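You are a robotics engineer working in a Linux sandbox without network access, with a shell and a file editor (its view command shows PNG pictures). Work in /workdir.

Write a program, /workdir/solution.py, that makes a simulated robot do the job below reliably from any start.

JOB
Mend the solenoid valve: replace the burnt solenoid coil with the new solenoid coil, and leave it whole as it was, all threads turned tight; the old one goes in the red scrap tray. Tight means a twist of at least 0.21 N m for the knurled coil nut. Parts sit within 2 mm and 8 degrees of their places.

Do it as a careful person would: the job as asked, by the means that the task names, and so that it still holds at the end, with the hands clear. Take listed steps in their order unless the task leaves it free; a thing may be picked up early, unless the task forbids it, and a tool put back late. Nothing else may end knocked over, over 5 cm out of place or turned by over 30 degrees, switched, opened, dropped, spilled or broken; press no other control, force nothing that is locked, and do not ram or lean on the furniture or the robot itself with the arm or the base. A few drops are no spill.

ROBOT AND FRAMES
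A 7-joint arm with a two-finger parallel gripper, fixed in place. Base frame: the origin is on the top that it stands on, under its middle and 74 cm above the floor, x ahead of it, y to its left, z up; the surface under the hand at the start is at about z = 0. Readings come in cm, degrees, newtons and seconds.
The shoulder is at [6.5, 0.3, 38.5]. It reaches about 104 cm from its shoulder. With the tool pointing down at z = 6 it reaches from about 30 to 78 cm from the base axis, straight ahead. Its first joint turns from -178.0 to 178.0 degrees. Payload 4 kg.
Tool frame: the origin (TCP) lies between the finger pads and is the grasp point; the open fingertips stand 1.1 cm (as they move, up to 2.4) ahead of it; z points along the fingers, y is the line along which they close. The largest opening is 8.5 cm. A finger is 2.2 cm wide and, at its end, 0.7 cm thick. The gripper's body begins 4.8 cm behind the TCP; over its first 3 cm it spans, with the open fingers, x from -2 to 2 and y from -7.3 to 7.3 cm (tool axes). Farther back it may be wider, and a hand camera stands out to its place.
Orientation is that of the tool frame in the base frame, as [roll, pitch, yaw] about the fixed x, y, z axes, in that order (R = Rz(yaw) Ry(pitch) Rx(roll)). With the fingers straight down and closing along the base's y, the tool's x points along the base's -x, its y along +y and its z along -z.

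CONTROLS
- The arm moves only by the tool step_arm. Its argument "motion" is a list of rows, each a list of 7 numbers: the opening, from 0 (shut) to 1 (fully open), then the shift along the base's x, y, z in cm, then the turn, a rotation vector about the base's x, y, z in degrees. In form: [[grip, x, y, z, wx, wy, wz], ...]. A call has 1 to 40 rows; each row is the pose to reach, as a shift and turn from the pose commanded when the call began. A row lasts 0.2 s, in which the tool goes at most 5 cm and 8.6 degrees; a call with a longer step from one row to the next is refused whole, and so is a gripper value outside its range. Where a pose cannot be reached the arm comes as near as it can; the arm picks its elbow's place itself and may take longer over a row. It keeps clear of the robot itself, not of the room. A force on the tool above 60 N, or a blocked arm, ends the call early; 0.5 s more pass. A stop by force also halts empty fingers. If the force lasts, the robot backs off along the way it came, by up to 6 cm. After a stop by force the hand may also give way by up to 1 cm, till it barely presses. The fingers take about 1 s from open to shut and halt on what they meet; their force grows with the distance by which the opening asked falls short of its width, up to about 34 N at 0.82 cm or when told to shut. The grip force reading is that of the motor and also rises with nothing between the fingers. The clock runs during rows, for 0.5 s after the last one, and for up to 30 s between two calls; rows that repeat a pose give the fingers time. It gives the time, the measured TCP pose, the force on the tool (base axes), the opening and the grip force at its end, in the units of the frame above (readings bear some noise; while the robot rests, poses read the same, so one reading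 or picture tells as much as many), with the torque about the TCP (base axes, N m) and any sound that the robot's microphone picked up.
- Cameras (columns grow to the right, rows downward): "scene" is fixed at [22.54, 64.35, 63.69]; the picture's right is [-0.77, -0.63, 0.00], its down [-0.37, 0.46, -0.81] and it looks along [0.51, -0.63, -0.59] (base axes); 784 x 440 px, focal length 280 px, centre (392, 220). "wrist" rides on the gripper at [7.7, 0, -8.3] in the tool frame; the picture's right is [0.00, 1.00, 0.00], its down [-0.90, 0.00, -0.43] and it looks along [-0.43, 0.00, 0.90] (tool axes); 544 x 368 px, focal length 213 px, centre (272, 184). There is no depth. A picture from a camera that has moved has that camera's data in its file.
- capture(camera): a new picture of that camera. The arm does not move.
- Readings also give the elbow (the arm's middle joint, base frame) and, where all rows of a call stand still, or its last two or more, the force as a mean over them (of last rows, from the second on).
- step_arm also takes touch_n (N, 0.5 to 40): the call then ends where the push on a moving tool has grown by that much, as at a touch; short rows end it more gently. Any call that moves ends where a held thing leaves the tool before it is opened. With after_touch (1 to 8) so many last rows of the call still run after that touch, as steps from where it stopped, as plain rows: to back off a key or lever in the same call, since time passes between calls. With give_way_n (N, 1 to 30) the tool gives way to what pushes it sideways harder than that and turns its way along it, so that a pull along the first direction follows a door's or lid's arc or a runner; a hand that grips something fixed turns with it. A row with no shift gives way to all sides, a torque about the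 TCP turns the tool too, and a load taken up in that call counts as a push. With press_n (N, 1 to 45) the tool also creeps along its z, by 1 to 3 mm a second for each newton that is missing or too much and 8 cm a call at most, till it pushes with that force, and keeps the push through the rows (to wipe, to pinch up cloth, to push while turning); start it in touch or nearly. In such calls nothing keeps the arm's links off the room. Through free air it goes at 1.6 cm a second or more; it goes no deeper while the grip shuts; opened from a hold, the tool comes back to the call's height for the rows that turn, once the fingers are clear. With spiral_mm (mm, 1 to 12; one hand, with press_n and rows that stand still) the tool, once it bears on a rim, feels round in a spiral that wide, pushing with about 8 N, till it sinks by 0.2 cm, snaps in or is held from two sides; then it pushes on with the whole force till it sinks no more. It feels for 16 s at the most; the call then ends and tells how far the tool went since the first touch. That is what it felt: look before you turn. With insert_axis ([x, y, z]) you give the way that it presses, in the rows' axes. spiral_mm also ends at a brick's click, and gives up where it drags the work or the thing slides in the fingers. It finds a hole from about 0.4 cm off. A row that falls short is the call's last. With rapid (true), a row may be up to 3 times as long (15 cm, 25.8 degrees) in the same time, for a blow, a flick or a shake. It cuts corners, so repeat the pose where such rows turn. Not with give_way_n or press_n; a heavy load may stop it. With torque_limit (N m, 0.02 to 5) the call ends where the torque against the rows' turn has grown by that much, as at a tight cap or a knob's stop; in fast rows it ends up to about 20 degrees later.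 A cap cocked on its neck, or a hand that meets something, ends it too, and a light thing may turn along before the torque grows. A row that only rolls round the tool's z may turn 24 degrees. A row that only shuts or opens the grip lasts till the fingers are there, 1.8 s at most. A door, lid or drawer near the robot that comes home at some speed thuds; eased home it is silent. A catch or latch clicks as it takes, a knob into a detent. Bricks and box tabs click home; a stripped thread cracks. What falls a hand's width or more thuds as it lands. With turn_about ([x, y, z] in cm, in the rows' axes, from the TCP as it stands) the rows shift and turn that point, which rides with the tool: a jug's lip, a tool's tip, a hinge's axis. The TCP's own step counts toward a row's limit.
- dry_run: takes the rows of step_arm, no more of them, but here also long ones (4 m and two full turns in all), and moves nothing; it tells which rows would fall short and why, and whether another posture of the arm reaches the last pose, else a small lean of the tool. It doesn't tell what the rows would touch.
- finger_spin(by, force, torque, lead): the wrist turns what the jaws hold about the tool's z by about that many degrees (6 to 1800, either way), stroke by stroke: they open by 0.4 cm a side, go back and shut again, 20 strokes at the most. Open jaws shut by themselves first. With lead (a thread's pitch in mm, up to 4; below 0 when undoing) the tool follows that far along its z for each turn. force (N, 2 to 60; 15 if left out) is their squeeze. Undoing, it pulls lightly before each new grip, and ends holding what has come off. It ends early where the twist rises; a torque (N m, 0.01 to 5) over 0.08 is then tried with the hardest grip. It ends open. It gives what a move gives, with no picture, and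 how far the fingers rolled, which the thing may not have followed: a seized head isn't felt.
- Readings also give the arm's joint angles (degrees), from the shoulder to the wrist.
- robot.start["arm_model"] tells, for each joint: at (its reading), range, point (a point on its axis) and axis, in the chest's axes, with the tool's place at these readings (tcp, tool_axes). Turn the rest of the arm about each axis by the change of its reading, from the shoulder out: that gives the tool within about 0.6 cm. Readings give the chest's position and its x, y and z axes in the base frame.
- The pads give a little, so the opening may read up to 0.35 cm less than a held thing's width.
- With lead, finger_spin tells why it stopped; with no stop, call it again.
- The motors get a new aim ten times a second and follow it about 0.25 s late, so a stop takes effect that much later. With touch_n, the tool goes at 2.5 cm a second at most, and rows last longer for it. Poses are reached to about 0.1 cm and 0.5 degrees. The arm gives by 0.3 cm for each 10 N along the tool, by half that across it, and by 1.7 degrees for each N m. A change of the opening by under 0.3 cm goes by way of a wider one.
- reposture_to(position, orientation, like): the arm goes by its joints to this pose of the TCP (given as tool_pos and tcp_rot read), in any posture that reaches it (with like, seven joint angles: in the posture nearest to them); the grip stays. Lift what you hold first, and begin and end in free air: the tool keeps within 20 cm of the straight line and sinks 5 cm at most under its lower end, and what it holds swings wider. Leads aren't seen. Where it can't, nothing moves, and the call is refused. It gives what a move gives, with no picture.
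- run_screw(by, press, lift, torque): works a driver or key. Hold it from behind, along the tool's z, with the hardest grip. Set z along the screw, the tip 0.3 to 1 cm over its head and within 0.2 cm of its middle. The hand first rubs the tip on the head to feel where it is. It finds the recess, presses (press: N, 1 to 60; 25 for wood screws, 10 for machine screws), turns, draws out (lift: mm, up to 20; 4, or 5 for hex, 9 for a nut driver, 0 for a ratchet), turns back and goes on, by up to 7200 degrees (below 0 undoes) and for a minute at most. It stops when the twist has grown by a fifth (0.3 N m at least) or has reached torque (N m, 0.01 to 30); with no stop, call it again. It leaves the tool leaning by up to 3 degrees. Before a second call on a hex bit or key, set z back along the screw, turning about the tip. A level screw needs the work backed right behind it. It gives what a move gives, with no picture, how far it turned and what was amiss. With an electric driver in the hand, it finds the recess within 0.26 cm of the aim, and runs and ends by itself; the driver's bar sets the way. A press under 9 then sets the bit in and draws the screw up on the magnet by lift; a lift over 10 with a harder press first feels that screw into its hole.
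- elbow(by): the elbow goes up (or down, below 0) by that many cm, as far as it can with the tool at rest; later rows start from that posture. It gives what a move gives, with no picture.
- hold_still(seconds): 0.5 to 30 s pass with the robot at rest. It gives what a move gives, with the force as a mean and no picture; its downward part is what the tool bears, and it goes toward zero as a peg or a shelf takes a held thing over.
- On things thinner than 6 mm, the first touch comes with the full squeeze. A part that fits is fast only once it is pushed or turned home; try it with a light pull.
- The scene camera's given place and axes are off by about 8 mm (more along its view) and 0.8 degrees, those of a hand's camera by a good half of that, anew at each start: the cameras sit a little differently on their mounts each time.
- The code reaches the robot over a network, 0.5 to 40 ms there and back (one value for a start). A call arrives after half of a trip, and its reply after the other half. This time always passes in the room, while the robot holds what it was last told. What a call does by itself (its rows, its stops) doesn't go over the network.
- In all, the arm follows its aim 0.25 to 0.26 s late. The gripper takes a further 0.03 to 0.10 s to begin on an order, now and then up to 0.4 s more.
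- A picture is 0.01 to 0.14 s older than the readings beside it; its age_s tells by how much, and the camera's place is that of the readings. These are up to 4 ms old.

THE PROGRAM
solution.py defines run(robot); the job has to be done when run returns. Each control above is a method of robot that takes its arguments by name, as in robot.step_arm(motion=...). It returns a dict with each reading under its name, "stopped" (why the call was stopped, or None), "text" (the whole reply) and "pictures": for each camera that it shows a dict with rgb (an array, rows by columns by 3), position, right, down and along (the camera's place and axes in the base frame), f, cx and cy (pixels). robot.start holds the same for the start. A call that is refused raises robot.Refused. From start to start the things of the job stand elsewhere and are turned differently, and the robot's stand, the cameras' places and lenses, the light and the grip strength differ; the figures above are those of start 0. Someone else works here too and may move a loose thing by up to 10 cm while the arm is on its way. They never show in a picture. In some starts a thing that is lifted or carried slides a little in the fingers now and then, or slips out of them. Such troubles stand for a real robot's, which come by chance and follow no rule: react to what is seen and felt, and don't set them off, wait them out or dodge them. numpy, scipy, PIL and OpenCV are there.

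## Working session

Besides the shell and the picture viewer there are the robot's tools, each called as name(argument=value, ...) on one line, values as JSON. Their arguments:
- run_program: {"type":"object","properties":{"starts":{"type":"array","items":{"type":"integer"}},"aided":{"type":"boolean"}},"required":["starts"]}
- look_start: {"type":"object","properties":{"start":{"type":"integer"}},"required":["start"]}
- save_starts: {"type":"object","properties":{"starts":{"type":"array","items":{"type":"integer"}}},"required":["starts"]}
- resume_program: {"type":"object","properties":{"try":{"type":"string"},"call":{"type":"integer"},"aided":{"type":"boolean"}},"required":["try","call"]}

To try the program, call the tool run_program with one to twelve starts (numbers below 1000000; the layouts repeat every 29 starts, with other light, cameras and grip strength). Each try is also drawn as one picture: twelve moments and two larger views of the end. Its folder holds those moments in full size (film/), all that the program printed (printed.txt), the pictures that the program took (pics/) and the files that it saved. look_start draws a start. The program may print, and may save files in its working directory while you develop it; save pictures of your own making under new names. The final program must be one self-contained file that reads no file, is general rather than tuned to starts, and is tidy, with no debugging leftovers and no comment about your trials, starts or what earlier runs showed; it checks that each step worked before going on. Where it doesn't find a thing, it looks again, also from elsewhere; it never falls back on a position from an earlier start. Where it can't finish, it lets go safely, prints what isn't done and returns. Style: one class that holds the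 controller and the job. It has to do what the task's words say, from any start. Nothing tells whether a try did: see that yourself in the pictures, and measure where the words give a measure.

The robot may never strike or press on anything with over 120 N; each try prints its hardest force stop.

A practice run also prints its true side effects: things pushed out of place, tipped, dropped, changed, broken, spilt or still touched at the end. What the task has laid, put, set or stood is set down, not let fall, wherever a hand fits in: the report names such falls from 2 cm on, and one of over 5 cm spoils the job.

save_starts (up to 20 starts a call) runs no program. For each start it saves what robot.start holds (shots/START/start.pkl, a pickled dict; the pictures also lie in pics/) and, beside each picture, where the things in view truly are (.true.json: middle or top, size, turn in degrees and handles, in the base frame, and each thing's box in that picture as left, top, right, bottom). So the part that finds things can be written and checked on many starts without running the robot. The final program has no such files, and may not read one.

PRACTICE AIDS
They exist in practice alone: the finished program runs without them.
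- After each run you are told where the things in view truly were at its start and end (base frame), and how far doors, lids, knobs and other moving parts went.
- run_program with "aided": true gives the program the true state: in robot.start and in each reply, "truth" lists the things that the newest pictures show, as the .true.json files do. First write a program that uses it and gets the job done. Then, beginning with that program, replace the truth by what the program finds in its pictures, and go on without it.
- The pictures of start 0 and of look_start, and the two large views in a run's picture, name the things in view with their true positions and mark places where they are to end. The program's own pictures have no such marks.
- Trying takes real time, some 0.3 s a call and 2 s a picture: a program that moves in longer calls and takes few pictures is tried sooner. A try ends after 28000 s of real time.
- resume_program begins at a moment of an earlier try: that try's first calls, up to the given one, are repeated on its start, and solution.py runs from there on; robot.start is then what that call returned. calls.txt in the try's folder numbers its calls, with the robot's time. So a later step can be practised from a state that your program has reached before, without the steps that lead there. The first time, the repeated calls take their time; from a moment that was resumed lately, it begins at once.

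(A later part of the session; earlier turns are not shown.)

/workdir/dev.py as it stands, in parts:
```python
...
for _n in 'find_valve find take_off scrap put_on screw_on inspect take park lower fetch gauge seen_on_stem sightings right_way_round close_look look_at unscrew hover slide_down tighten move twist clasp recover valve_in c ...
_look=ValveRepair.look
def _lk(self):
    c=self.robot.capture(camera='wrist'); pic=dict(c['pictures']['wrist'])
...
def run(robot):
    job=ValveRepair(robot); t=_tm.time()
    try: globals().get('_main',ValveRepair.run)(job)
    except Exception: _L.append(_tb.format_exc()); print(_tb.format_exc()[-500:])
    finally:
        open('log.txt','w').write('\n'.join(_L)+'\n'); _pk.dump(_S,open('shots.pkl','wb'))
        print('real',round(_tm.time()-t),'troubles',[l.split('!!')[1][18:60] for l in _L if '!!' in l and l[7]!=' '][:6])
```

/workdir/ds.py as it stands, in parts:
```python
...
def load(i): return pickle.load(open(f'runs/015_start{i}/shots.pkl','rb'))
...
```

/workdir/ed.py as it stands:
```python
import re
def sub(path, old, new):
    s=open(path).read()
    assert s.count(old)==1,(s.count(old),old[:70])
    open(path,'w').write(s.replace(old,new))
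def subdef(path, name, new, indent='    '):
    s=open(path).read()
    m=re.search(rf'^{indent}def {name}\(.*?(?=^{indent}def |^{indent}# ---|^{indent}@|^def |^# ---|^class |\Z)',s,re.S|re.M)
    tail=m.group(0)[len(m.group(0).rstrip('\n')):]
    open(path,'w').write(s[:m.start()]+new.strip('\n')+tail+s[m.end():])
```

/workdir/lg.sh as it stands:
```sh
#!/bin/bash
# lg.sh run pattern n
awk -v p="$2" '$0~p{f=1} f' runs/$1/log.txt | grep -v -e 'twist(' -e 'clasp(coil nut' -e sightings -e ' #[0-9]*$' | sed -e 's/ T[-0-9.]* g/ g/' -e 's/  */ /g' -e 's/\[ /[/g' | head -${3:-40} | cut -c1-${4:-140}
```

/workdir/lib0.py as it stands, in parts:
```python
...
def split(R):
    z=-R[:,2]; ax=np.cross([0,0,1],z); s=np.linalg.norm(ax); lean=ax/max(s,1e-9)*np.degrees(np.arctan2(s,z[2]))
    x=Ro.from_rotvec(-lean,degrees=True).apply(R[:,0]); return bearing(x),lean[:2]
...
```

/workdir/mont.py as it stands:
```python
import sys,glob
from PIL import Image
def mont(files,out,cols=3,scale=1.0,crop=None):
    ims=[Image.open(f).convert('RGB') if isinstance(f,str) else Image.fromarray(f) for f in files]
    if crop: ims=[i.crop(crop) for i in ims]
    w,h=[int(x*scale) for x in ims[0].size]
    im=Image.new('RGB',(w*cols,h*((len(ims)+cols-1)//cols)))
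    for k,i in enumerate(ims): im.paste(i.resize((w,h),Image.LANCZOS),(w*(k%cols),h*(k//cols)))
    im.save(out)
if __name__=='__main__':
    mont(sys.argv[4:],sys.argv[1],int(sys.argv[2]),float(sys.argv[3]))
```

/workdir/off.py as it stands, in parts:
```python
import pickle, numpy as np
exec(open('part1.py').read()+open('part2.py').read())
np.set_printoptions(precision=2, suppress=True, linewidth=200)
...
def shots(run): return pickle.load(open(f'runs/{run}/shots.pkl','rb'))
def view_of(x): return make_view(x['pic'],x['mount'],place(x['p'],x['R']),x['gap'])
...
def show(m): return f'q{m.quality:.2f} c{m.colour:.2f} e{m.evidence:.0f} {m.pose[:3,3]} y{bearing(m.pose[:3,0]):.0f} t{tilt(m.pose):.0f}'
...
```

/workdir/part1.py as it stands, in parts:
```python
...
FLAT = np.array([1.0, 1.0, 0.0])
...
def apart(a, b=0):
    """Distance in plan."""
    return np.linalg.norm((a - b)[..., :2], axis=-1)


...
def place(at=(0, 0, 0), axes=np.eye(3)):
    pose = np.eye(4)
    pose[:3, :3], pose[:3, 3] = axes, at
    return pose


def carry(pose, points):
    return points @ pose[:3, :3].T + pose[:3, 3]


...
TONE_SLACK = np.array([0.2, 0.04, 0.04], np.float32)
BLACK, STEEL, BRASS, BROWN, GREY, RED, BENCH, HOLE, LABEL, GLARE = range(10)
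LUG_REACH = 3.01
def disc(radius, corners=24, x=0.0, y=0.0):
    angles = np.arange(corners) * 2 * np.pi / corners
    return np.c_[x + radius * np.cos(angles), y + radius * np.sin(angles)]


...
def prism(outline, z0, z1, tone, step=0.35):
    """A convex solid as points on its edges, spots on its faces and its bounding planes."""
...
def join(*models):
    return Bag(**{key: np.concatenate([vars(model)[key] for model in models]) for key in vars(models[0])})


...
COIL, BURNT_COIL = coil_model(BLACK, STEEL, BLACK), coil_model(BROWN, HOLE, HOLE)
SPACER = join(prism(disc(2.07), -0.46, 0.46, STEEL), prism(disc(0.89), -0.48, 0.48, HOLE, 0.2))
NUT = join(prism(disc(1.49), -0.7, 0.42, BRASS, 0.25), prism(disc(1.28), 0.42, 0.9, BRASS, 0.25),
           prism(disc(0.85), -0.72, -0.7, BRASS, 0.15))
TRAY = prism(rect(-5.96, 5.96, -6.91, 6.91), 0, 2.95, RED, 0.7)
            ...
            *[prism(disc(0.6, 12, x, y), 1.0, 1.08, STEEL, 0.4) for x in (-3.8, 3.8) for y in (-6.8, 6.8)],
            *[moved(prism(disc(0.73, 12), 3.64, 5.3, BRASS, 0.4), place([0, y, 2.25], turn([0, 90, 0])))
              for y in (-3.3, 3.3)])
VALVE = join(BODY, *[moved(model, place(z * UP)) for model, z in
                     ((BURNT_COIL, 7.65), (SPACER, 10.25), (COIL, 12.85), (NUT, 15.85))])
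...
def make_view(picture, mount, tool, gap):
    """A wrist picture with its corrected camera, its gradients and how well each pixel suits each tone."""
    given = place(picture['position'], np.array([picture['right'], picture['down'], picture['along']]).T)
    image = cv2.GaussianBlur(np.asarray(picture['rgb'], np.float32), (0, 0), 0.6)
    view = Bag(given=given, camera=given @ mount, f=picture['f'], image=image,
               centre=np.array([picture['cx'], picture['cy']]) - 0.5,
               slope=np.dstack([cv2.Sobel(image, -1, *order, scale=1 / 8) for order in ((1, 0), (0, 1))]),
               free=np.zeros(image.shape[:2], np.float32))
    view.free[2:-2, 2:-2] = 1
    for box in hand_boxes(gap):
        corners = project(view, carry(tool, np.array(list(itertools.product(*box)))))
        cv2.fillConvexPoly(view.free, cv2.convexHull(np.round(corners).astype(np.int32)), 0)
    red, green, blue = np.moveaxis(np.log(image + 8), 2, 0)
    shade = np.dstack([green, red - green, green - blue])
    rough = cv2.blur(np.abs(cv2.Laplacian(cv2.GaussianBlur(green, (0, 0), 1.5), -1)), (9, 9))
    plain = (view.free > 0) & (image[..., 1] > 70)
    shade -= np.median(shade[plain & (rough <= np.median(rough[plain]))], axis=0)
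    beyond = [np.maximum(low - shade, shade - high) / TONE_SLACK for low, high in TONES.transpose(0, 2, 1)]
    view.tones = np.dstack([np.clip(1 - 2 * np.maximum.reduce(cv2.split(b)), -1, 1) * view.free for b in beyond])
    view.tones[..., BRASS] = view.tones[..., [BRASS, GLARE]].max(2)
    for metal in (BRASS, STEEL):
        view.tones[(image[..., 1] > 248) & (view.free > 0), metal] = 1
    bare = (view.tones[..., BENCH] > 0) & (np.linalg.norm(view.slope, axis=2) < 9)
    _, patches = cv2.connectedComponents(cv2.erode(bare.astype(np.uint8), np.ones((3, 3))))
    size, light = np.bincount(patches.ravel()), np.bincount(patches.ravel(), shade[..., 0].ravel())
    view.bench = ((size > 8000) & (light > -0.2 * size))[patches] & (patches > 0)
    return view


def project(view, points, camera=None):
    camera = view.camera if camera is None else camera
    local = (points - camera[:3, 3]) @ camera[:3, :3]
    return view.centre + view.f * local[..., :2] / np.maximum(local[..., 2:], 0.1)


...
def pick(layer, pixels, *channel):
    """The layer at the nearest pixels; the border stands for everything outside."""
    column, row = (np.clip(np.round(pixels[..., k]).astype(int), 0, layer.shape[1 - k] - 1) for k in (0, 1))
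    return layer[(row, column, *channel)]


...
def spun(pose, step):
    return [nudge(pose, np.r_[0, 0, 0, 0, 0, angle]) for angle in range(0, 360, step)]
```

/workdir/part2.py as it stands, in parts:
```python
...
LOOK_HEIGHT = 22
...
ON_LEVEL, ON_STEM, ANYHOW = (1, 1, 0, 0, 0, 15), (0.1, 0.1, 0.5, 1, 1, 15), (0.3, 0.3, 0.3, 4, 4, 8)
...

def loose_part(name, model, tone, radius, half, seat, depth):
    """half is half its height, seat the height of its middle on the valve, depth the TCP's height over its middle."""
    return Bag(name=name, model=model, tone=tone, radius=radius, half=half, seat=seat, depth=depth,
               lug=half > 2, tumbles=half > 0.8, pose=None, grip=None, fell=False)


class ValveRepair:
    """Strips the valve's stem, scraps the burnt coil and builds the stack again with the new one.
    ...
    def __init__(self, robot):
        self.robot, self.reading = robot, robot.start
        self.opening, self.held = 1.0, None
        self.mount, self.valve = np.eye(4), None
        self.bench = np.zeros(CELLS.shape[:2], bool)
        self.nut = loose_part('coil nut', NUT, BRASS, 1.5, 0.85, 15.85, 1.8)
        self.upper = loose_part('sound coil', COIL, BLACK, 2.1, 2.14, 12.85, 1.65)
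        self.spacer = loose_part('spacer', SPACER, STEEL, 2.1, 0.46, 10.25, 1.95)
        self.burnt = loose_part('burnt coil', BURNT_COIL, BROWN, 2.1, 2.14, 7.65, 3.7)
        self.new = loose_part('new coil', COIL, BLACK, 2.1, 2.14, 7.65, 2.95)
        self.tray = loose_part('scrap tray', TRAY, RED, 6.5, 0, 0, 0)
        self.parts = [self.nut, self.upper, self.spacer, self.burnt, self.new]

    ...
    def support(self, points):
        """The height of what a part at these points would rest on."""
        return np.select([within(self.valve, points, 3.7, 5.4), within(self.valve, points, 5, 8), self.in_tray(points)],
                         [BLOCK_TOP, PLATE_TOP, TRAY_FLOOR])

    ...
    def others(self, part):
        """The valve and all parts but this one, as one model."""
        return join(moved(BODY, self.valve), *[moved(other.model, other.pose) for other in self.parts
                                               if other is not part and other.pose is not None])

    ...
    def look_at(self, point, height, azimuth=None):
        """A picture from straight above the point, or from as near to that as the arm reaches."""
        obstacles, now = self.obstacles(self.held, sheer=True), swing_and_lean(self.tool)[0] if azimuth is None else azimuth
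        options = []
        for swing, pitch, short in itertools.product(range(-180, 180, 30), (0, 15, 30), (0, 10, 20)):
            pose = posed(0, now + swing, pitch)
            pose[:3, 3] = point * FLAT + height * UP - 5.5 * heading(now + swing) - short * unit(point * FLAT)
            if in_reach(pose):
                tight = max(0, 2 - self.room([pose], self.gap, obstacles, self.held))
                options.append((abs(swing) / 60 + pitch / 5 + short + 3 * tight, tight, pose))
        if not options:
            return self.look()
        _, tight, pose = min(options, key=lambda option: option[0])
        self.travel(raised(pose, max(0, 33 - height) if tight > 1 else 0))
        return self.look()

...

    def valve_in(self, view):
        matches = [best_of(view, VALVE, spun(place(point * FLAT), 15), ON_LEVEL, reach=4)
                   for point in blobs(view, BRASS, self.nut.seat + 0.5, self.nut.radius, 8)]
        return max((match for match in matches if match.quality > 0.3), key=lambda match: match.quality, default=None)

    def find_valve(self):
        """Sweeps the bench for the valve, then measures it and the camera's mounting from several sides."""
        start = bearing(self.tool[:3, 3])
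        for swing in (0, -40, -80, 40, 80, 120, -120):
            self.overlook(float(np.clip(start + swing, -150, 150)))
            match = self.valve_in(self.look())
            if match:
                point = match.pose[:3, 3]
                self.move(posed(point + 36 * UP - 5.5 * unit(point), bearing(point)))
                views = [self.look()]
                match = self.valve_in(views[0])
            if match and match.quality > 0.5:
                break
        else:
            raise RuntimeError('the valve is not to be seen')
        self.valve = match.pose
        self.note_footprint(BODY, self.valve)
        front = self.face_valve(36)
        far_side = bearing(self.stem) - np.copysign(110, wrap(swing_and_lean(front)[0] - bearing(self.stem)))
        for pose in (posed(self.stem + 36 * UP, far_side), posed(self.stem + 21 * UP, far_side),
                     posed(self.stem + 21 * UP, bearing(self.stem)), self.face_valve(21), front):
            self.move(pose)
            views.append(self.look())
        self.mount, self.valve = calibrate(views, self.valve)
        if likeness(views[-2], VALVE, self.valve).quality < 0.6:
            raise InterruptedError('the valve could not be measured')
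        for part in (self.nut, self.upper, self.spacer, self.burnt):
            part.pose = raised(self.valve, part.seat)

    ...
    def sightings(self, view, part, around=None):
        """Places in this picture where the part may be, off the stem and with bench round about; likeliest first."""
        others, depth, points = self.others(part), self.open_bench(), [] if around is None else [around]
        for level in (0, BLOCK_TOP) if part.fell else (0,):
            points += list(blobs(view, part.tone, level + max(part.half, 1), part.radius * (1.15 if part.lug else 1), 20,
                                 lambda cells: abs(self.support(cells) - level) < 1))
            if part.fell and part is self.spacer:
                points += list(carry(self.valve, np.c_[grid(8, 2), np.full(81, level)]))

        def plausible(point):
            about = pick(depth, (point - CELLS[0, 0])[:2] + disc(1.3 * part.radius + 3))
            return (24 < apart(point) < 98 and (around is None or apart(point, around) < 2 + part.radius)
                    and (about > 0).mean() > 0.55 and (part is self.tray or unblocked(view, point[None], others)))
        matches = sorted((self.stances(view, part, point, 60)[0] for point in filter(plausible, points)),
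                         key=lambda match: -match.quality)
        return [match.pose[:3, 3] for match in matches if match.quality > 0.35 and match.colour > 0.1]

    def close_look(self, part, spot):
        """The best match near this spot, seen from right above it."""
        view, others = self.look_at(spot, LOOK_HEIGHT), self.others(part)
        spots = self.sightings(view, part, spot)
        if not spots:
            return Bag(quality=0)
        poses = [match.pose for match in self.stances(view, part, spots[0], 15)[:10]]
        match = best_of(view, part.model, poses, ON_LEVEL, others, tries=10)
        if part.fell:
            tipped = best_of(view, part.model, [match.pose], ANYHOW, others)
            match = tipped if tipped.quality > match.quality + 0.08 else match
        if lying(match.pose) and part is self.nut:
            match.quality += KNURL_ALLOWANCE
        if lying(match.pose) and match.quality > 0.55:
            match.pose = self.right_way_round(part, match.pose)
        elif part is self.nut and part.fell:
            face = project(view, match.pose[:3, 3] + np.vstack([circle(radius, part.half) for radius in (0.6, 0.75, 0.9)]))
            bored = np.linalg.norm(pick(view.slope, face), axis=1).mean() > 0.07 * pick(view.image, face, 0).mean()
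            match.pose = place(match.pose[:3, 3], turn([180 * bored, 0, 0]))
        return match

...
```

View /workdir/v/a.png

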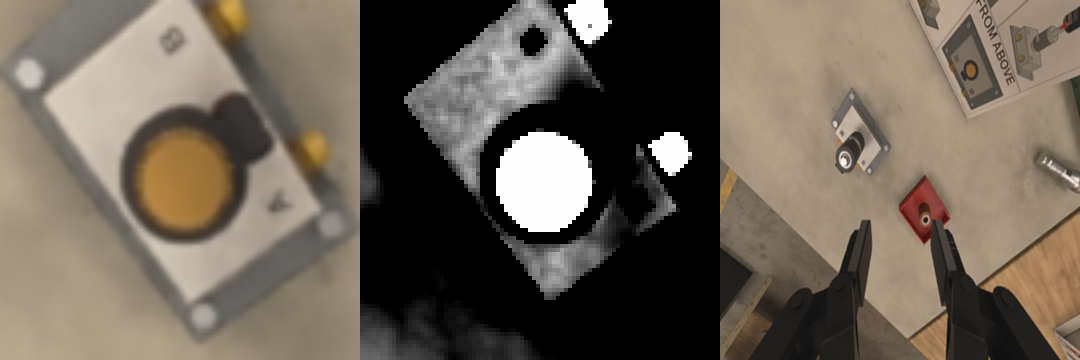

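```bash
cd /workdir && cat > e4.py <<'E'
from ed import *
sub('part1.py','''    view.tones[..., BRASS] = view.tones[..., [BRASS, GLARE]].max(2)
    for metal in (BRASS, STEEL):
''','''    view.tones[..., SHINY_BRASS] = view.tones[..., [BRASS, SHINY_BRASS]].max(2)
    for metal in (SHINY_BRASS, STEEL):
''')
sub('part1.py',"HOLE, LABEL, GLARE = range(10)","HOLE, LABEL, SHINY_BRASS = range(10)")
sub('part1.py','''NUT = join(prism(disc(1.49), -0.7, 0.42, BRASS, 0.25), prism(disc(1.28), 0.42, 0.9, BRASS, 0.25),
           prism(disc(0.85), -0.72, -0.7, BRASS, 0.15))''','''NUT = join(prism(disc(1.49), -0.7, 0.42, SHINY_BRASS, 0.25), prism(disc(1.28), 0.42, 0.9, SHINY_BRASS, 0.25),
           prism(disc(0.85), -0.72, -0.7, SHINY_BRASS, 0.15))''')
sub('part1.py',"3.64, 5.3, BRASS, 0.4)","3.64, 5.3, SHINY_BRASS, 0.4)")
subdef('part1.py','blobs','''
def blobs(view, tones, z, radius, most, allowed=lambda points: True):
    """Middles of patches of about this radius on the level z: for each of the tones the clearest few."""
    cell, count, found = radius / 4, int(50 / (radius / 4)), []
    ticks = np.arange(-count, count + 1) * cell
    points = view.camera[:3, 3] * FLAT + np.dstack([*np.meshgrid(ticks, ticks), np.full((len(ticks),) * 2, z)])
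    for tone in tones:
        plan = ((pick(view.tones, project(view, points), tone) > 0) & allowed(points)).astype(np.float32)
        plan = cv2.morphologyEx(plan, cv2.MORPH_CLOSE, np.ones((3, 3)))
        score = cv2.GaussianBlur(plan, (0, 0), 2.5) - 0.9 * cv2.GaussianBlur(plan, (0, 0), 7)
        peaks = (score >= cv2.dilate(score, np.ones((7, 7)))) & (score > 0.1)
        found += [point for point in points[peaks][np.argsort(-score[peaks])][:most]
                  if all(apart(point, earlier) > cell * 1.5 for earlier in found)]
    return found
''',indent='')
sub('part2.py',"def loose_part(name, model, tone, radius","def loose_part(name, model, tones, radius")
sub('part2.py',"model=model, tone=tone, radius","model=model, tones=tones, radius")
sub('part2.py',"NUT, BRASS, 1.5","NUT, [BRASS, SHINY_BRASS], 1.5")
sub('part2.py',"'sound coil', COIL, BLACK,","'sound coil', COIL, [BLACK],")
sub('part2.py',"'new coil', COIL, BLACK,","'new coil', COIL, [BLACK],")
sub('part2.py',"SPACER, STEEL,","SPACER, [STEEL],")
sub('part2.py',"BURNT_COIL, BROWN,","BURNT_COIL, [BROWN],")
sub('part2.py',"TRAY, RED,","TRAY, [RED],")
sub('part2.py','''            points += list(blobs(view, part.tone, level + max(part.half, 1), part.radius * (1.15 if part.lug else 1), 20,
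                                 lambda cells: abs(self.support(cells) - level) < 1))''','''            points += blobs(view, part.tones, level + max(part.half, 1), part.radius * (1.15 if part.lug else 1), 20,
                            lambda cells: abs(self.support(cells) - level) < 1)''')
subdef('part2.py','valve_in','''
    def valve_in(self, view, *expected):
        """The best match for the valve under a patch that might be its nut, or where it is expected."""
        points = [*expected, *blobs(view, self.nut.tones, self.nut.seat + 0.5, self.nut.radius, 8)]
        matches = [best_of(view, VALVE, spun(place(point * FLAT), 15), ON_LEVEL, reach=4) for point in points]
        return max((match for match in matches if match.quality > 0.3), key=lambda match: match.quality, default=None)
''')
sub('part2.py',"match = self.valve_in(views[0])","match = self.valve_in(views[0], point)")
sub('part2.py','''                options.append((abs(swing) / 60 + pitch / 5 + short + 3 * tight, tight, pose))''','''                ahead, _, below = carry(np.linalg.inv(pose), point * FLAT)
                cut_off = max(0, ahead - 0.28 * below - 2)
                options.append((abs(swing) / 60 + pitch / 5 + short + 3 * tight + 2 * cut_off, tight, pose))''')
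sub('part2.py',"view, others = self.look_at(spot, LOOK_HEIGHT), self.others(part)","view, others = self.look_at(spot, LOOK_HEIGHT + 10 * (part is self.tray)), self.others(part)")
s=open('dev.py').read()
s=s.replace("_look=ValveRepair.look\n","""import sys as _sys
_best=best_of
def best_of(view,model,*a,**k):
    m=_best(view,model,*a,**k); fr=_sys._getframe(1); p=fr.f_locals.get('part')
    if p is not None: _Q.append((fr.f_code.co_name,p.name,p.fell,len(_S)-1,round(float(m.quality),2),round(float(m.colour),2)))
    return m
_Q=[]
_look=ValveRepair.look
""").replace("_pk.dump(_S,open('shots.pkl','wb'))","_pk.dump(_S,open('shots.pkl','wb')); _pk.dump(_Q,open('q.pkl','wb'))")
s=s.replace("[l.split('!!')[1][18:60] for l in _L if '!!' in l and l[7]!=' '][:6]","[l.split('!!')[1].split('(',1)[1][5:28] for l in _L if '!!' in l and l[7]!=' '][:8]")
open('dev.py','w').write(s)
E
python3 e4.py && cat > t10.py <<'E'
from off import *
S=shots('024_start54'); job=ValveRepair(Bag(start=None))
for n in (0,1,3): print(show(job.valve_in(view_of(S[n]))))
E
OMP_NUM_THREADS=1 python3 t10.py; cat part1.py part2.py dev.py > solution.py;  ./lg.sh 024_start33 'screw_on' 400 140 | grep -e 'find(' -e 'clasp' -e 'lower(' -e 'gauge' -e DROP | head -24
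```

```text
q0.84 c0.79 e649 [33.79 47.81 -0.  ] y1 t0
q0.93 c0.76 e662 [33.62 47.68 -0.  ] y1 t0
q0.95 c0.77 e599 [33.63 47.69 -0.  ] y1 t0
 485.7 find(coil nut) -> [65.53 -9.75 1.5 ]y-13t90
 513.0 gauge() -> True [65.63 -9.71 6.12]y17t89 grip [0.39 -0.03 1.12]y-2t106 gap 2.87
 513.0 lower([51.65 -34.85 2.55]y-169t165) -> [51.74 -34.79 8.78]y-170t165 F[1.1, -0.7, -0.6] g4.58 0.1 q[-14, 69, 43, 63, -31, 70, -118]
 532.4 find(coil nut) -> [51.06 -34.89 1.5 ]y-169t90
 567.6 find(coil nut) -> [53.36 -33.76 0.85]y0t180
 592.3 gauge() -> True [53.33 -33.66 5.8 ]y3t167 grip [0.52 0.02 1.89]y-138t17 gap 3.0
 592.3 lower([52.09 -33.44 2.13]y-124t120) -> [52.09 -33.48 8.03]y-125t120 F[-0.9, 0.4, -0.2] g4.72 0.1 q[11, 89, 56, 60, -4, 70, -112]
 608.4 find(coil nut) -> [51.39 -35.05 1.5 ]y54t90
 636.4 gauge() -> True [51.49 -34.74 5.7 ]y48t81 grip [-0.59 0. 1.9 ]y-178t129 gap 2.91
 636.4 lower([50. -35.48 2.38]y26t129) -> [50.07 -35.5 8.38]y26t129 F[-0.2, 0.6, 0.3] g4.62 0.1 q[-84, 72, -35, 90, -34, 33, 126]
 653.8 find(coil nut) -> [50.75 -35.01 0.85]y0t0
 673.0 gauge() -> True [50.76 -34.88 5.71]y-1t0 grip [-0. 0.04 1.89]y-135t180 gap 3.0
 684.4 gauge() -> True [52.32 -15.43 18.01]y-134t1 grip [0.11 0.02 1.81]y-132t179 gap 3.0
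 837.9 find(scrap tray) -> [73.5 -32.55 -0. ]y45t0
 842.0 find(burnt coil) -> [73.33 -32.4 2.54]y-22t0
```

run_program(starts=[29,30,31,34,38,39,41,45,46,47,48,49], aided=true)

```text
start 29: the program ran to its end; ended at 635 s after 331 calls; force stops 0; side effects: none; picture: runs/025_start29/film.png
truly, at the start (base frame, cm): solenoid coil middle [53.4, -3.5, 2.2], turned 136.0 degrees; coil spacer middle [52.3, -15.6, 10.3], turned -45.0 degrees; solenoid coil middle [52.0, -15.9, 12.8], turned -45.0 degrees; knurled coil nut middle [52.3, -15.6, 15.8], turned -45.0 degrees; burnt solenoid coil middle [52.0, -15.9, 7.7], turned -45.0 degrees; red scrap tray top [73.5, -32.5, 0.4], turned -45.0 degrees; leaflet middle [70.3, 6.7, 13.3], turned -53.0 degrees
truly, at the end (base frame, cm): solenoid coil middle [52.0, -15.8, 7.7], turned -46.0 degrees; coil spacer middle [52.3, -15.6, 10.2], turned -45.0 degrees; solenoid coil middle [51.9, -15.9, 12.8], turned -45.0 degrees; knurled coil nut middle [52.3, -15.6, 15.8], turned -1.0 degrees; burnt solenoid coil middle [74.0, -32.5, 2.6], turned 67.0 degrees; red scrap tray top [73.5, -32.5, 0.4], turned -45.0 degrees; leaflet middle [70.3, 6.7, 13.3], turned -53.0 degrees; scrap tray middle [73.5, -32.5, 1.5], turned -45.0 degrees
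real 781 troubles []

start 30: the program ran to its end; ended at 682 s after 362 calls; force stops 0; side effects: none; picture: runs/025_start30/film.png
truly, at the start (base frame, cm): solenoid coil middle [42.0, 13.1, 2.2], turned -67.0 degrees; solenoid coil middle [44.2, 30.8, 12.8], turned 45.0 degrees; knurled coil nut middle [43.8, 31.1, 15.8], turned 45.0 degrees; burnt solenoid coil middle [44.2, 30.8, 7.7], turned 45.0 degrees; red scrap tray top [60.8, 52.3, 0.4], turned 45.0 degrees; leaflet middle [19.5, 40.9, 13.3], turned 35.0 degrees
truly, at the end (base frame, cm): solenoid coil middle [44.2, 30.8, 7.7], turned 45.0 degrees; solenoid coil middle [44.2, 30.8, 12.8], turned 45.0 degrees; knurled coil nut middle [43.8, 31.1, 15.8], turned 126.0 degrees; burnt solenoid coil middle [60.6, 52.5, 2.6], turned 131.0 degrees; red scrap tray top [60.8, 52.3, 0.4], turned 45.0 degrees; leaflet middle [19.5, 40.9, 13.3], turned 35.0 degrees; scrap tray middle [60.8, 52.3, 1.5], turned 45.0 degrees
real 840 troubles ['spacer slipped out of t', 'spacer slipped out of t', 'spacer slipped out of t']

start 31: the program ran to its end; ended at 394 s after 215 calls; force stops 0; side effects: none; picture: runs/025_start31/film.png
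truly, at the start (base frame, cm): solenoid coil middle [32.2, 49.7, 2.2], turned 20.0 degrees; solenoid coil middle [19.5, 53.0, 12.8], turned 90.0 degrees; knurled coil nut middle [19.0, 53.0, 15.8], turned 90.0 degrees; red scrap tray top [16.0, 80.0, 0.4], turned 90.0 degrees
truly, at the end (base frame, cm): solenoid coil middle [32.2, 49.7, 2.2], turned 20.0 degrees; coil spacer middle [36.0, 40.0, 0.5], turned 89.0 degrees; solenoid coil middle [6.5, 55.0, 2.2], turned 90.0 degrees; knurled coil nut middle [27.0, 37.0, 0.9], turned -53.0 degrees; burnt solenoid coil middle [42.4, 52.1, 2.2], turned 91.0 degrees; red scrap tray top [16.0, 80.0, 0.4], turned 90.0 degrees
Stopped: the scrap tray is not to be found. Not done: scrap the burnt coil; fit the new coil; fit the spacer; fit the sound coil; screw the nut tight; check the tray; check the valve.
real 568 troubles ['scrap tray is not to be']

start 34: the program ran to its end; ended at 616 s after 310 calls; force stops 0; side effects: none; picture: runs/025_start34/film.png
truly, at the start (base frame, cm): solenoid coil middle [55.3, 17.7, 2.2], turned 156.0 degrees; coil spacer middle [48.0, 26.0, 10.3], turned 0.0 degrees; solenoid coil middle [48.0, 25.5, 12.8], turned 0.0 degrees; knurled coil nut middle [48.0, 26.0, 15.8], turned 0.0 degrees; burnt solenoid coil middle [48.0, 25.5, 7.7], turned 0.0 degrees; red scrap tray top [75.0, 29.0, 0.4], turned 0.0 degrees; leaflet middle [51.7, 59.7, 13.3], turned -16.0 degrees
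truly, at the end (base frame, cm): solenoid coil middle [48.0, 25.6, 7.7], turned -3.0 degrees; coil spacer middle [48.0, 26.0, 10.2], turned -1.0 degrees; solenoid coil middle [48.0, 25.5, 12.8], turned 0.0 degrees; knurled coil nut middle [48.0, 26.0, 15.8], turned 81.0 degrees; burnt solenoid coil middle [75.3, 29.1, 2.6], turned 112.0 degrees; red scrap tray top [75.0, 29.0, 0.4], turned 0.0 degrees; scrap tray middle [75.0, 29.0, 1.5], turned 0.0 degrees; leaflet middle [51.7, 59.7, 13.3], turned -16.0 degrees
real 803 troubles []

start 38: the program ran to its end; ended at 649 s after 343 calls; force stops 0; side effects: none; picture: runs/025_start38/film.png
truly, at the start (base frame, cm): solenoid coil middle [16.9, 70.4, 2.2], turned 99.0 degrees; coil spacer middle [26.0, 52.0, 10.3], turned -90.0 degrees; solenoid coil middle [25.5, 52.0, 12.8], turned -90.0 degrees; knurled coil nut middle [26.0, 52.0, 15.8], turned -90.0 degrees; burnt solenoid coil middle [25.5, 52.0, 7.7], turned -90.0 degrees; red scrap tray top [29.0, 25.0, 0.4], turned -90.0 degrees
truly, at the end (base frame, cm): solenoid coil middle [25.6, 52.0, 7.7], turned -90.0 degrees; solenoid coil middle [25.5, 52.0, 12.8], turned -90.0 degrees; knurled coil nut middle [26.0, 52.0, 15.8], turned -3.0 degrees; burnt solenoid coil middle [29.3, 25.5, 2.6], turned 131.0 degrees; red scrap tray top [29.0, 25.0, 0.4], turned -90.0 degrees; leaflet middle [56.4, 61.5, 13.3], turned -85.0 degrees; scrap tray middle [29.0, 25.0, 1.5], turned -90.0 degrees
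real 806 troubles []

start 39: the program ran to its end; ended at 653 s after 342 calls; force stops 0; side effects: none; picture: runs/025_start39/film.png
truly, at the start (base frame, cm): solenoid coil middle [61.3, 37.5, 2.2], turned -143.0 degrees; coil spacer middle [55.2, 18.4, 10.3], turned -135.0 degrees; solenoid coil middle [54.8, 18.7, 12.8], turned -135.0 degrees; knurled coil nut middle [55.2, 18.4, 15.8], turned -135.0 degrees; burnt solenoid coil middle [54.8, 18.7, 7.7], turned -135.0 degrees; red scrap tray top [38.2, -2.8, 0.4], turned -135.0 degrees
truly, at the end (base frame, cm): solenoid coil middle [54.8, 18.7, 7.7], turned -135.0 degrees; coil spacer middle [55.1, 18.4, 10.2], turned -135.0 degrees; solenoid coil middle [54.9, 18.7, 12.8], turned -135.0 degrees; knurled coil nut middle [55.2, 18.4, 15.8], turned -50.0 degrees; burnt solenoid coil middle [38.6, -2.8, 2.6], turned 81.0 degrees; red scrap tray top [38.2, -2.8, 0.4], turned -135.0 degrees; leaflet middle [84.9, 6.3, 13.3], turned -139.0 degrees; scrap tray middle [38.2, -2.8, 1.5], turned -135.0 degrees
real 812 troubles ['burnt coil slipped out ', 'coil nut is no longer w']

start 41: the program ran to its end; ended at 638 s after 336 calls; force stops 0; side effects: none; picture: runs/025_start41/film.png
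truly, at the start (base frame, cm): solenoid coil middle [42.3, 30.5, 2.2], turned -25.0 degrees; solenoid coil middle [34.5, 38.0, 12.8], turned 90.0 degrees; knurled coil nut middle [34.0, 38.0, 15.8], turned 90.0 degrees; burnt solenoid coil middle [34.5, 38.0, 7.7], turned 90.0 degrees; red scrap tray top [31.0, 65.0, 0.4], turned 90.0 degrees; leaflet middle [4.8, 44.3, 13.3], turned 100.0 degrees
truly, at the end (base frame, cm): solenoid coil middle [34.5, 38.0, 7.7], turned 88.0 degrees; solenoid coil middle [34.5, 38.0, 12.8], turned 90.0 degrees; knurled coil nut middle [34.0, 38.0, 15.8], turned -157.0 degrees; burnt solenoid coil middle [31.2, 65.2, 2.6], turned 154.0 degrees; red scrap tray top [31.0, 65.0, 0.4], turned 90.0 degrees; leaflet middle [4.8, 44.3, 13.3], turned 100.0 degrees; scrap tray middle [31.0, 65.0, 1.5], turned 90.0 degrees
real 808 troubles ['sound coil is no longer', 'coil nut slipped out of']

start 45: the program ran to its end; ended at 788 s after 433 calls; force stops 0; side effects: none; picture: runs/025_start45/film.png
truly, at the start (base frame, cm): solenoid coil middle [37.6, 31.7, 2.2], turned 90.0 degrees; coil spacer middle [43.0, 21.0, 10.3], turned 0.0 degrees; solenoid coil middle [43.0, 20.5, 12.8], turned 0.0 degrees; knurled coil nut middle [43.0, 21.0, 15.8], turned 0.0 degrees; burnt solenoid coil middle [43.0, 20.5, 7.7], turned 0.0 degrees; red scrap tray top [70.0, 24.0, 0.4], turned 0.0 degrees; leaflet middle [50.1, 47.8, 13.3], turned -8.0 degrees
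truly, at the end (base frame, cm): solenoid coil middle [43.0, 20.6, 7.7], turned 0.0 degrees; coil spacer middle [43.0, 21.0, 10.2], turned -8.0 degrees; solenoid coil middle [43.0, 20.5, 12.8], turned 0.0 degrees; knurled coil nut middle [43.0, 21.0, 15.8], turned -132.0 degrees; burnt solenoid coil middle [70.4, 24.3, 2.6], turned 110.0 degrees; red scrap tray top [70.0, 24.0, 0.4], turned 0.0 degrees; leaflet middle [50.1, 47.8, 13.3], turned -8.0 degrees; scrap tray middle [70.0, 24.0, 1.5], turned 0.0 degrees
real 969 troubles ['coil nut slipped out of', 'spacer slipped out of t', 'spacer slipped out of t', 'coil nut is no longer w']

start 46: the program ran to its end; ended at 391 s after 219 calls; force stops 0; side effects: none; picture: runs/025_start46/film.png
truly, at the start (base frame, cm): solenoid coil middle [32.8, 34.8, 2.2], turned -104.0 degrees; coil spacer middle [29.0, 53.0, 10.3], turned 90.0 degrees; solenoid coil middle [29.5, 53.0, 12.8], turned 90.0 degrees; knurled coil nut middle [29.0, 53.0, 15.8], turned 90.0 degrees; burnt solenoid coil middle [29.5, 53.0, 7.7], turned 90.0 degrees; red scrap tray top [26.0, 80.0, 0.4], turned 90.0 degrees; leaflet middle [0.0, 52.0, 13.3], turned 92.0 degrees
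truly, at the end (base frame, cm): solenoid coil middle [32.8, 34.8, 2.2], turned -104.0 degrees; coil spacer middle [45.1, 34.0, 0.5], turned 90.0 degrees; solenoid coil middle [42.3, 43.1, 2.2], turned 90.0 degrees; knurled coil nut middle [42.2, 52.0, 0.9], turned -43.0 degrees; burnt solenoid coil middle [54.4, 40.0, 2.2], turned 90.0 degrees; red scrap tray top [26.0, 80.0, 0.4], turned 90.0 degrees
Stopped: the scrap tray is not to be found. Not done: scrap the burnt coil; fit the new coil; fit the spacer; fit the sound coil; screw the nut tight; check the tray; check the valve.
real 573 troubles ['scrap tray is not to be']

start 47: the program ran to its end; ended at 652 s after 359 calls; force stops 0; side effects: none; picture: runs/025_start47/film.png
truly, at the start (base frame, cm): solenoid coil middle [37.1, 26.3, 2.2], turned 142.0 degrees; coil spacer middle [29.0, 43.0, 10.3], turned 90.0 degrees; solenoid coil middle [29.5, 43.0, 12.8], turned 90.0 degrees; knurled coil nut middle [29.0, 43.0, 15.8], turned 90.0 degrees; burnt solenoid coil middle [29.5, 43.0, 7.7], turned 90.0 degrees
truly, at the end (base frame, cm): solenoid coil middle [29.5, 43.0, 7.7], turned 88.0 degrees; coil spacer middle [29.0, 43.0, 10.2], turned 90.0 degrees; solenoid coil middle [29.4, 43.0, 12.8], turned 90.0 degrees; knurled coil nut middle [29.0, 43.0, 15.8], turned 166.0 degrees; burnt solenoid coil middle [26.0, 70.2, 2.6], turned 159.0 degrees; red scrap tray top [26.0, 70.0, 0.4], turned 90.0 degrees; leaflet middle [-2.8, 44.1, 13.3], turned 90.0 degrees; scrap tray middle [26.0, 70.0, 1.5], turned 90.0 degrees
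real 853 troubles ['new coil is no longer w']

start 48: the program ran to its end; ended at 388 s after 220 calls; force stops 0; side effects: none; picture: runs/025_start48/film.png
truly, at the start (base frame, cm): solenoid coil middle [30.7, 32.1, 2.2], turned -112.0 degrees; coil spacer middle [29.0, 53.0, 10.3], turned 90.0 degrees; solenoid coil middle [29.5, 53.0, 12.8], turned 90.0 degrees; knurled coil nut middle [29.0, 53.0, 15.8], turned 90.0 degrees; burnt solenoid coil middle [29.5, 53.0, 7.7], turned 90.0 degrees; red scrap tray top [26.0, 80.0, 0.4], turned 90.0 degrees; leaflet middle [-5.0, 50.7, 13.3], turned 72.0 degrees
truly, at the end (base frame, cm): solenoid coil middle [30.7, 32.1, 2.2], turned -112.0 degrees; coil spacer middle [15.0, 46.0, 0.5], turned 90.0 degrees; solenoid coil middle [42.5, 43.0, 2.2], turned 90.0 degrees; knurled coil nut middle [42.0, 52.1, 0.9], turned -45.0 degrees; burnt solenoid coil middle [51.6, 36.9, 2.2], turned 90.0 degrees; red scrap tray top [26.0, 80.0, 0.4], turned 90.0 degrees
Stopped: the scrap tray is not to be found. Not done: scrap the burnt coil; fit the new coil; fit the spacer; fit the sound coil; screw the nut tight; check the tray; check the valve.
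real 581 troubles ['scrap tray is not to be']

start 49: the program ran to its end; ended at 961 s after 510 calls; force stops 0; side effects: none; picture: runs/025_start49/film.png
truly, at the start (base frame, cm): solenoid coil middle [21.9, 81.9, 2.2], turned 173.0 degrees; coil spacer middle [26.0, 52.0, 10.3], turned -90.0 degrees; solenoid coil middle [25.5, 52.0, 12.8], turned -90.0 degrees; knurled coil nut middle [26.0, 52.0, 15.8], turned -90.0 degrees; burnt solenoid coil middle [25.5, 52.0, 7.7], turned -90.0 degrees; red scrap tray top [29.0, 25.0, 0.4], turned -90.0 degrees
truly, at the end (base frame, cm): solenoid coil middle [25.5, 52.0, 7.7], turned -90.0 degrees; solenoid coil middle [25.5, 52.0, 12.8], turned -90.0 degrees; knurled coil nut middle [26.0, 52.0, 15.8], turned 135.0 degrees; burnt solenoid coil middle [29.3, 25.4, 2.6], turned 131.0 degrees; red scrap tray top [29.0, 25.0, 0.4], turned -90.0 degrees; leaflet middle [56.2, 62.7, 13.3], turned -99.0 degrees; scrap tray middle [29.0, 25.0, 1.5], turned -90.0 degrees
real 1082 troubles ['spacer slipped out of t', 'sound coil slipped out ', 'sound coil slipped out ']
```

```bash
cd /workdir && for s in 31 46; do echo == $s; grep -n -e 'scrap' -e 'look_at' runs/025_start$s/log.txt | sed -e 's/  */ /g' -e 's/\[ /[/g' -e 's/ F\[.*//' | awk '/scrap\(\)/{f=1} f' | head -14 | cut -c1-130; done
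```

```text
== 31
102: 245.5 scrap() -> !!RuntimeError('the scrap tray is not to be found') 
103: 245.5 find(scrap tray) -> [15.82 79.76 0. ]y180t0
104: 245.5 close_look(scrap tray,[15.87 79.86 0. ]) -> q1.16/c0.99@[15.82 79.76 0. ]y180t0 
105: 245.5 look_at([15.87 79.86 0. ],32) -> view [13.11 74.99 31.93]y60t150
108: 251.0 sightings(view,scrap tray,[15.87 79.86 0. ]) -> ([15.87 79.85 0. ],[15.88 79.81 0. ]) 
118: 267.8 find(scrap tray) -> !!RuntimeError('the scrap tray is not to be found') [15.82 79.76 0. ]y180t0
119: 267.8 close_look(scrap tray,[15.82 79.76 0. ]) -> view 
120: 267.8 look_at([15.82 79.76 0. ],32) -> view [13.03 75.03 32.06]y60t150
123: 273.9 sightings(view,scrap tray,[15.82 79.76 0. ]) -> () 
124: 273.9 look_at([15.82 79.76 0. ],36,None) -> view [13.02 75.03 36.02]y60t150
127: 277.0 sightings(view,scrap tray) -> () 
128: 277.0 look_at([29.82 79.76 0. ],34,0) -> view [27.07 75. 33.94]y60t150
130: 281.0 sightings(view,scrap tray) -> ([15.81 80.03 0. ]) 
131: 281.0 close_look(scrap tray,[15.81 80.03 0. ]) -> view 
== 46
102: 250.1 scrap() -> !!RuntimeError('the scrap tray is not to be found') 
103: 250.1 find(scrap tray) -> [25.96 79.67 0. ]y0t0
104: 250.1 close_look(scrap tray,[25.94 79.69 0. ]) -> q1.11/c1.00@[25.96 79.67 0. ]y0t0 
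105: 250.1 look_at([25.94 79.69 0. ],32) -> view [23.24 74.68 31.99]y60t150
108: 255.6 sightings(view,scrap tray,[25.94 79.69 0. ]) -> ([25.94 79.7 0. ],[26.05 79.78 0. ]) 
118: 273.3 find(scrap tray) -> !!RuntimeError('the scrap tray is not to be found') [25.96 79.67 0. ]y0t0
119: 273.3 close_look(scrap tray,[25.96 79.67 0. ]) -> view 
120: 273.3 look_at([25.96 79.67 0. ],32) -> view [23.23 75.2 31.98]y60t150
123: 279.5 sightings(view,scrap tray,[25.96 79.67 0. ]) -> () 
124: 279.5 look_at([25.96 79.67 0. ],36,None) -> view [23.19 74.84 35.9 ]y60t150
127: 282.5 sightings(view,scrap tray) -> () 
128: 282.5 look_at([39.96 79.67 0. ],34,0) -> view [32.67 66.06 34.02]y60t165
130: 286.2 sightings(view,scrap tray) -> ([25.92 79.87 0. ]) 
131: 286.2 close_look(scrap tray,[25.92 79.87 0. ]) -> view 
```

```bash
cd /workdir && cat > t17.py <<'E'
import pickle,glob,sys,collections,numpy as np
D=collections.defaultdict(list)
for f in sorted(glob.glob(f'runs/{sys.argv[1]}_start*/q.pkl')):
    last={}
    for c,name,fell,n,q,col in pickle.load(open(f,'rb')): last[(c,name,fell,n)]=(q,col,f.split('/')[1][9:]+f'#{n}')
    for k,v in last.items(): D[k[:3]].append(v)
for k in sorted(D):
    v=sorted(D[k]); print(k,len(v),'med',v[len(v)//2][0],' '.join(f'{q}/{c}:{w}' for q,c,w in v[:5]))
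E
python3 t17.py 025
```

```text
('close_look', 'burnt coil', False) 18 med 0.91 0.83/0.52:49#89 0.83/0.64:39#50 0.85/0.49:45#71 0.85/0.61:38#48 0.85/0.61:47#50
('close_look', 'coil nut', np.False_) 10 med 0.98 0.95/0.9:38#42 0.96/0.85:39#40 0.96/0.89:49#83 0.97/0.86:39#44 0.98/0.8:47#44
('close_look', 'coil nut', True) 5 med 0.95 0.62/0.86:45#56 0.93/0.78:41#46 0.95/0.82:45#14 0.96/0.86:45#50 0.98/0.92:45#61
('close_look', 'new coil', False) 22 med 1.12 1.05/0.86:39#10 1.09/0.95:34#10 1.1/0.88:46#10 1.1/0.9:38#10 1.1/0.92:38#23
('close_look', 'new coil', np.True_) 2 med 1.1 1.09/0.94:38#27 1.1/0.83:49#27
('close_look', 'scrap tray', False) 52 med 1.12 0.9/0.79:30#21 0.94/0.83:47#20 0.99/0.87:34#20 1.0/0.85:29#20 1.04/0.88:34#21
('close_look', 'sound coil', np.False_) 10 med 1.13 1.06/0.9:39#35 1.08/0.88:49#41 1.11/0.82:45#45 1.11/0.95:34#33 1.12/0.93:41#33
('close_look', 'sound coil', True) 8 med 1.04 0.87/0.89:49#45 0.95/0.88:49#68 1.03/0.89:49#73 1.04/0.89:49#58 1.04/0.92:49#53
('close_look', 'spacer', np.False_) 9 med 1.14 1.11/1.0:29#28 1.12/1.0:38#32 1.12/1.0:41#28 1.13/1.0:49#32 1.14/1.0:47#32
('close_look', 'spacer', True) 5 med 1.16 1.14/1.0:49#36 1.16/1.0:30#33 1.16/1.0:30#37 1.17/1.0:45#37 1.18/1.0:45#40
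('gauge', 'burnt coil', False) 15 med 0.94 0.85/0.61:49#19 0.87/0.64:31#19 0.87/0.7:48#50 0.89/0.61:31#50 0.9/0.81:39#21
('gauge', 'coil nut', False) 31 med 0.63 0.23/-0.18:31#12 0.28/-0.03:48#12 0.53/0.85:49#12 0.56/0.83:34#41 0.57/0.8:38#45
('gauge', 'coil nut', True) 2 med 0.74 0.57/0.79:45#52 0.74/0.88:45#60
('gauge', 'new coil', False) 24 med 0.93 0.85/0.64:45#27 0.85/0.86:41#26 0.86/0.73:41#25 0.86/0.84:39#28 0.88/0.58:49#29
('gauge', 'sound coil', False) 33 med 0.87 0.77/0.81:39#14 0.79/0.7:48#14 0.81/0.8:39#38 0.84/0.73:38#39 0.84/0.78:38#40
('gauge', 'sound coil', True) 6 med 0.68 0.65/0.3:49#62 0.65/0.34:49#72 0.67/0.32:49#57 0.68/0.37:49#67 0.72/0.58:49#52
('gauge', 'spacer', False) 33 med 0.83 0.71/0.82:48#16 0.77/0.81:38#35 0.78/0.71:45#18 0.78/0.82:38#16 0.78/0.84:41#31
('inspect', 'new coil', False) 9 med 0.28 0.24/0.13:41#53 0.25/0.16:30#54 0.26/0.18:39#51 0.27/0.16:45#72 0.28/0.16:47#51
('inspect', 'sound coil', False) 9 med 0.5 0.46/0.36:41#53 0.47/0.35:49#90 0.49/0.35:39#51 0.49/0.38:45#72 0.5/0.41:30#54
('seen_on_stem', 'burnt coil', False) 12 med 0.82 0.74/0.48:39#18 0.77/0.54:41#18 0.81/0.51:30#19 0.81/0.52:34#18 0.82/0.58:45#20
('seen_on_stem', 'burnt coil', True) 1 med 0.75 0.75/0.47:39#20
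('seen_on_stem', 'coil nut', False) 21 med 0.77 0.7/0.6:49#87 0.7/0.62:31#11 0.73/0.71:34#42 0.74/0.64:29#42 0.74/0.66:46#11
('seen_on_stem', 'new coil', False) 11 med 0.8 0.71/0.56:39#29 0.77/0.62:49#31 0.78/0.66:41#27 0.79/0.64:34#27 0.79/0.7:38#31
('seen_on_stem', 'sound coil', False) 21 med 0.95 0.82/0.45:39#13 0.84/0.51:39#39 0.9/0.74:48#13 0.91/0.66:34#37 0.92/0.62:34#13
('seen_on_stem', 'spacer', False) 21 med 0.67 0.6/0.52:30#15 0.61/0.49:48#15 0.62/0.5:29#15 0.62/0.51:47#15 0.64/0.47:49#15
('seen_on_stem', 'spacer', True) 1 med 0.67 0.67/0.49:30#16
('take', 'coil nut', False) 12 med 0.9 -0.4/-0.98:45#62 -0.39/-1.0:39#41 0.84/0.83:29#39 0.85/0.83:45#66 0.88/0.84:34#39
('take', 'coil nut', True) 2 med 0.83 0.82/0.92:45#59 0.83/0.7:45#51
('take', 'new coil', False) 12 med 1.01 -0.28/-0.8:47#24 0.95/0.71:39#26 0.99/0.83:41#24 1.0/0.86:29#24 1.01/0.79:49#28
('take', 'sound coil', False) 11 med 1.04 -0.32/-0.81:41#34 0.96/0.76:39#36 0.99/0.86:41#38 1.02/0.76:49#42 1.02/0.84:49#79
('take', 'sound coil', True) 7 med 0.9 0.86/0.49:49#56 0.88/0.51:49#61 0.89/0.52:49#76 0.9/0.53:49#66 0.91/0.53:49#71
('take', 'spacer', False) 14 med 1.12 1.11/0.9:39#31 1.11/0.9:45#41 1.11/0.9:49#37 1.12/0.89:34#29 1.12/0.9:29#29
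```

```bash
cd /workdir && cat > e5.py <<'E'
from ed import *
sub('part2.py','''                cut_off = max(0, ahead - 0.28 * below - 2)
                options.append((abs(swing) / 60 + pitch / 5 + short + 3 * tight + 2 * cut_off, tight, pose))''','''                out_of_sight = max(0, ahead - 0.28 * below - 2, 4 - ahead - 0.1 * below)
                options.append((abs(swing) / 60 + pitch / 5 + short / 2 + 3 * tight + 2 * out_of_sight, tight, pose))''')
sub('part2.py',"(0, 15, 30), (0, 10, 20)):","(0, 15, 30), range(0, 31, 6)):")
E
python3 e5.py; cat > t10.py <<'E'
from off import *
ims=[]
for run,n in (('025_start31',12),('025_start48',12),('025_start49',12),('025_start45',56)):
    S=shots(run); x=S[n]; v=view_of(x); P=x['poses']['coil nut']; T=[t for t in x['truth'] if 'nut' in t['name']][0]
    print(run,P[:3,3],T['centre'],T['tilt'],x['gap'])
    c=project(v,np.array(T['centre'],float)).astype(int); h=50
    ims.append(cv2.resize(x['pic']['rgb'][c[1]-h:c[1]+h,c[0]-h:c[0]+h],(240,240)))
    ims.append(cv2.resize(np.dstack([((v.tones[c[1]-h:c[1]+h,c[0]-h:c[0]+h,SHINY_BRASS]+1)*127).astype(np.uint8)]*3),(240,240)))
    im=v.image; r,g,b=np.moveaxis(np.log(im+8),2,0); sh=np.dstack([g,r-g,g-b])
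    rough=cv2.blur(np.abs(cv2.Laplacian(cv2.GaussianBlur(g,(0,0),1.5),-1)),(9,9)); plain=(v.free>0)&(im[...,1]>70)
    ref=np.median(sh[plain&(rough<=np.median(rough[plain]))],axis=0)
    print(ref,np.median(sh[c[1]-12:c[1]+12,c[0]-12:c[0]+12].reshape(-1,3),0)-ref)
mont(ims,'v/a.png',4)
E
OMP_NUM_THREADS=1 python3 t10.py
```

```text
025_start31 [19.02 53.03 18.88] [19.1, 53.0, 18.9] 0 2.97
[5.2  0.05 0.16] [ 0.29 -0.07 -0.11]
025_start48 [29.03 53.09 18.8 ] [29.0, 53.1, 18.8] 0 2.9
[5.15 0.12 0.19] [ 0.32 -0.1  -0.08]
025_start49 [25.97 51.97 18.87] [26.0, 52.0, 18.9] 0 2.91
[5.26 0.13 0.19] [-0.23  0.22  0.5 ]
025_start45 [57.04  6.96  1.27] [57.6, 7.2, 1.5] 90 4.81
[5.21 0.09 0.16] [-0.24  0.09  0.22]
```

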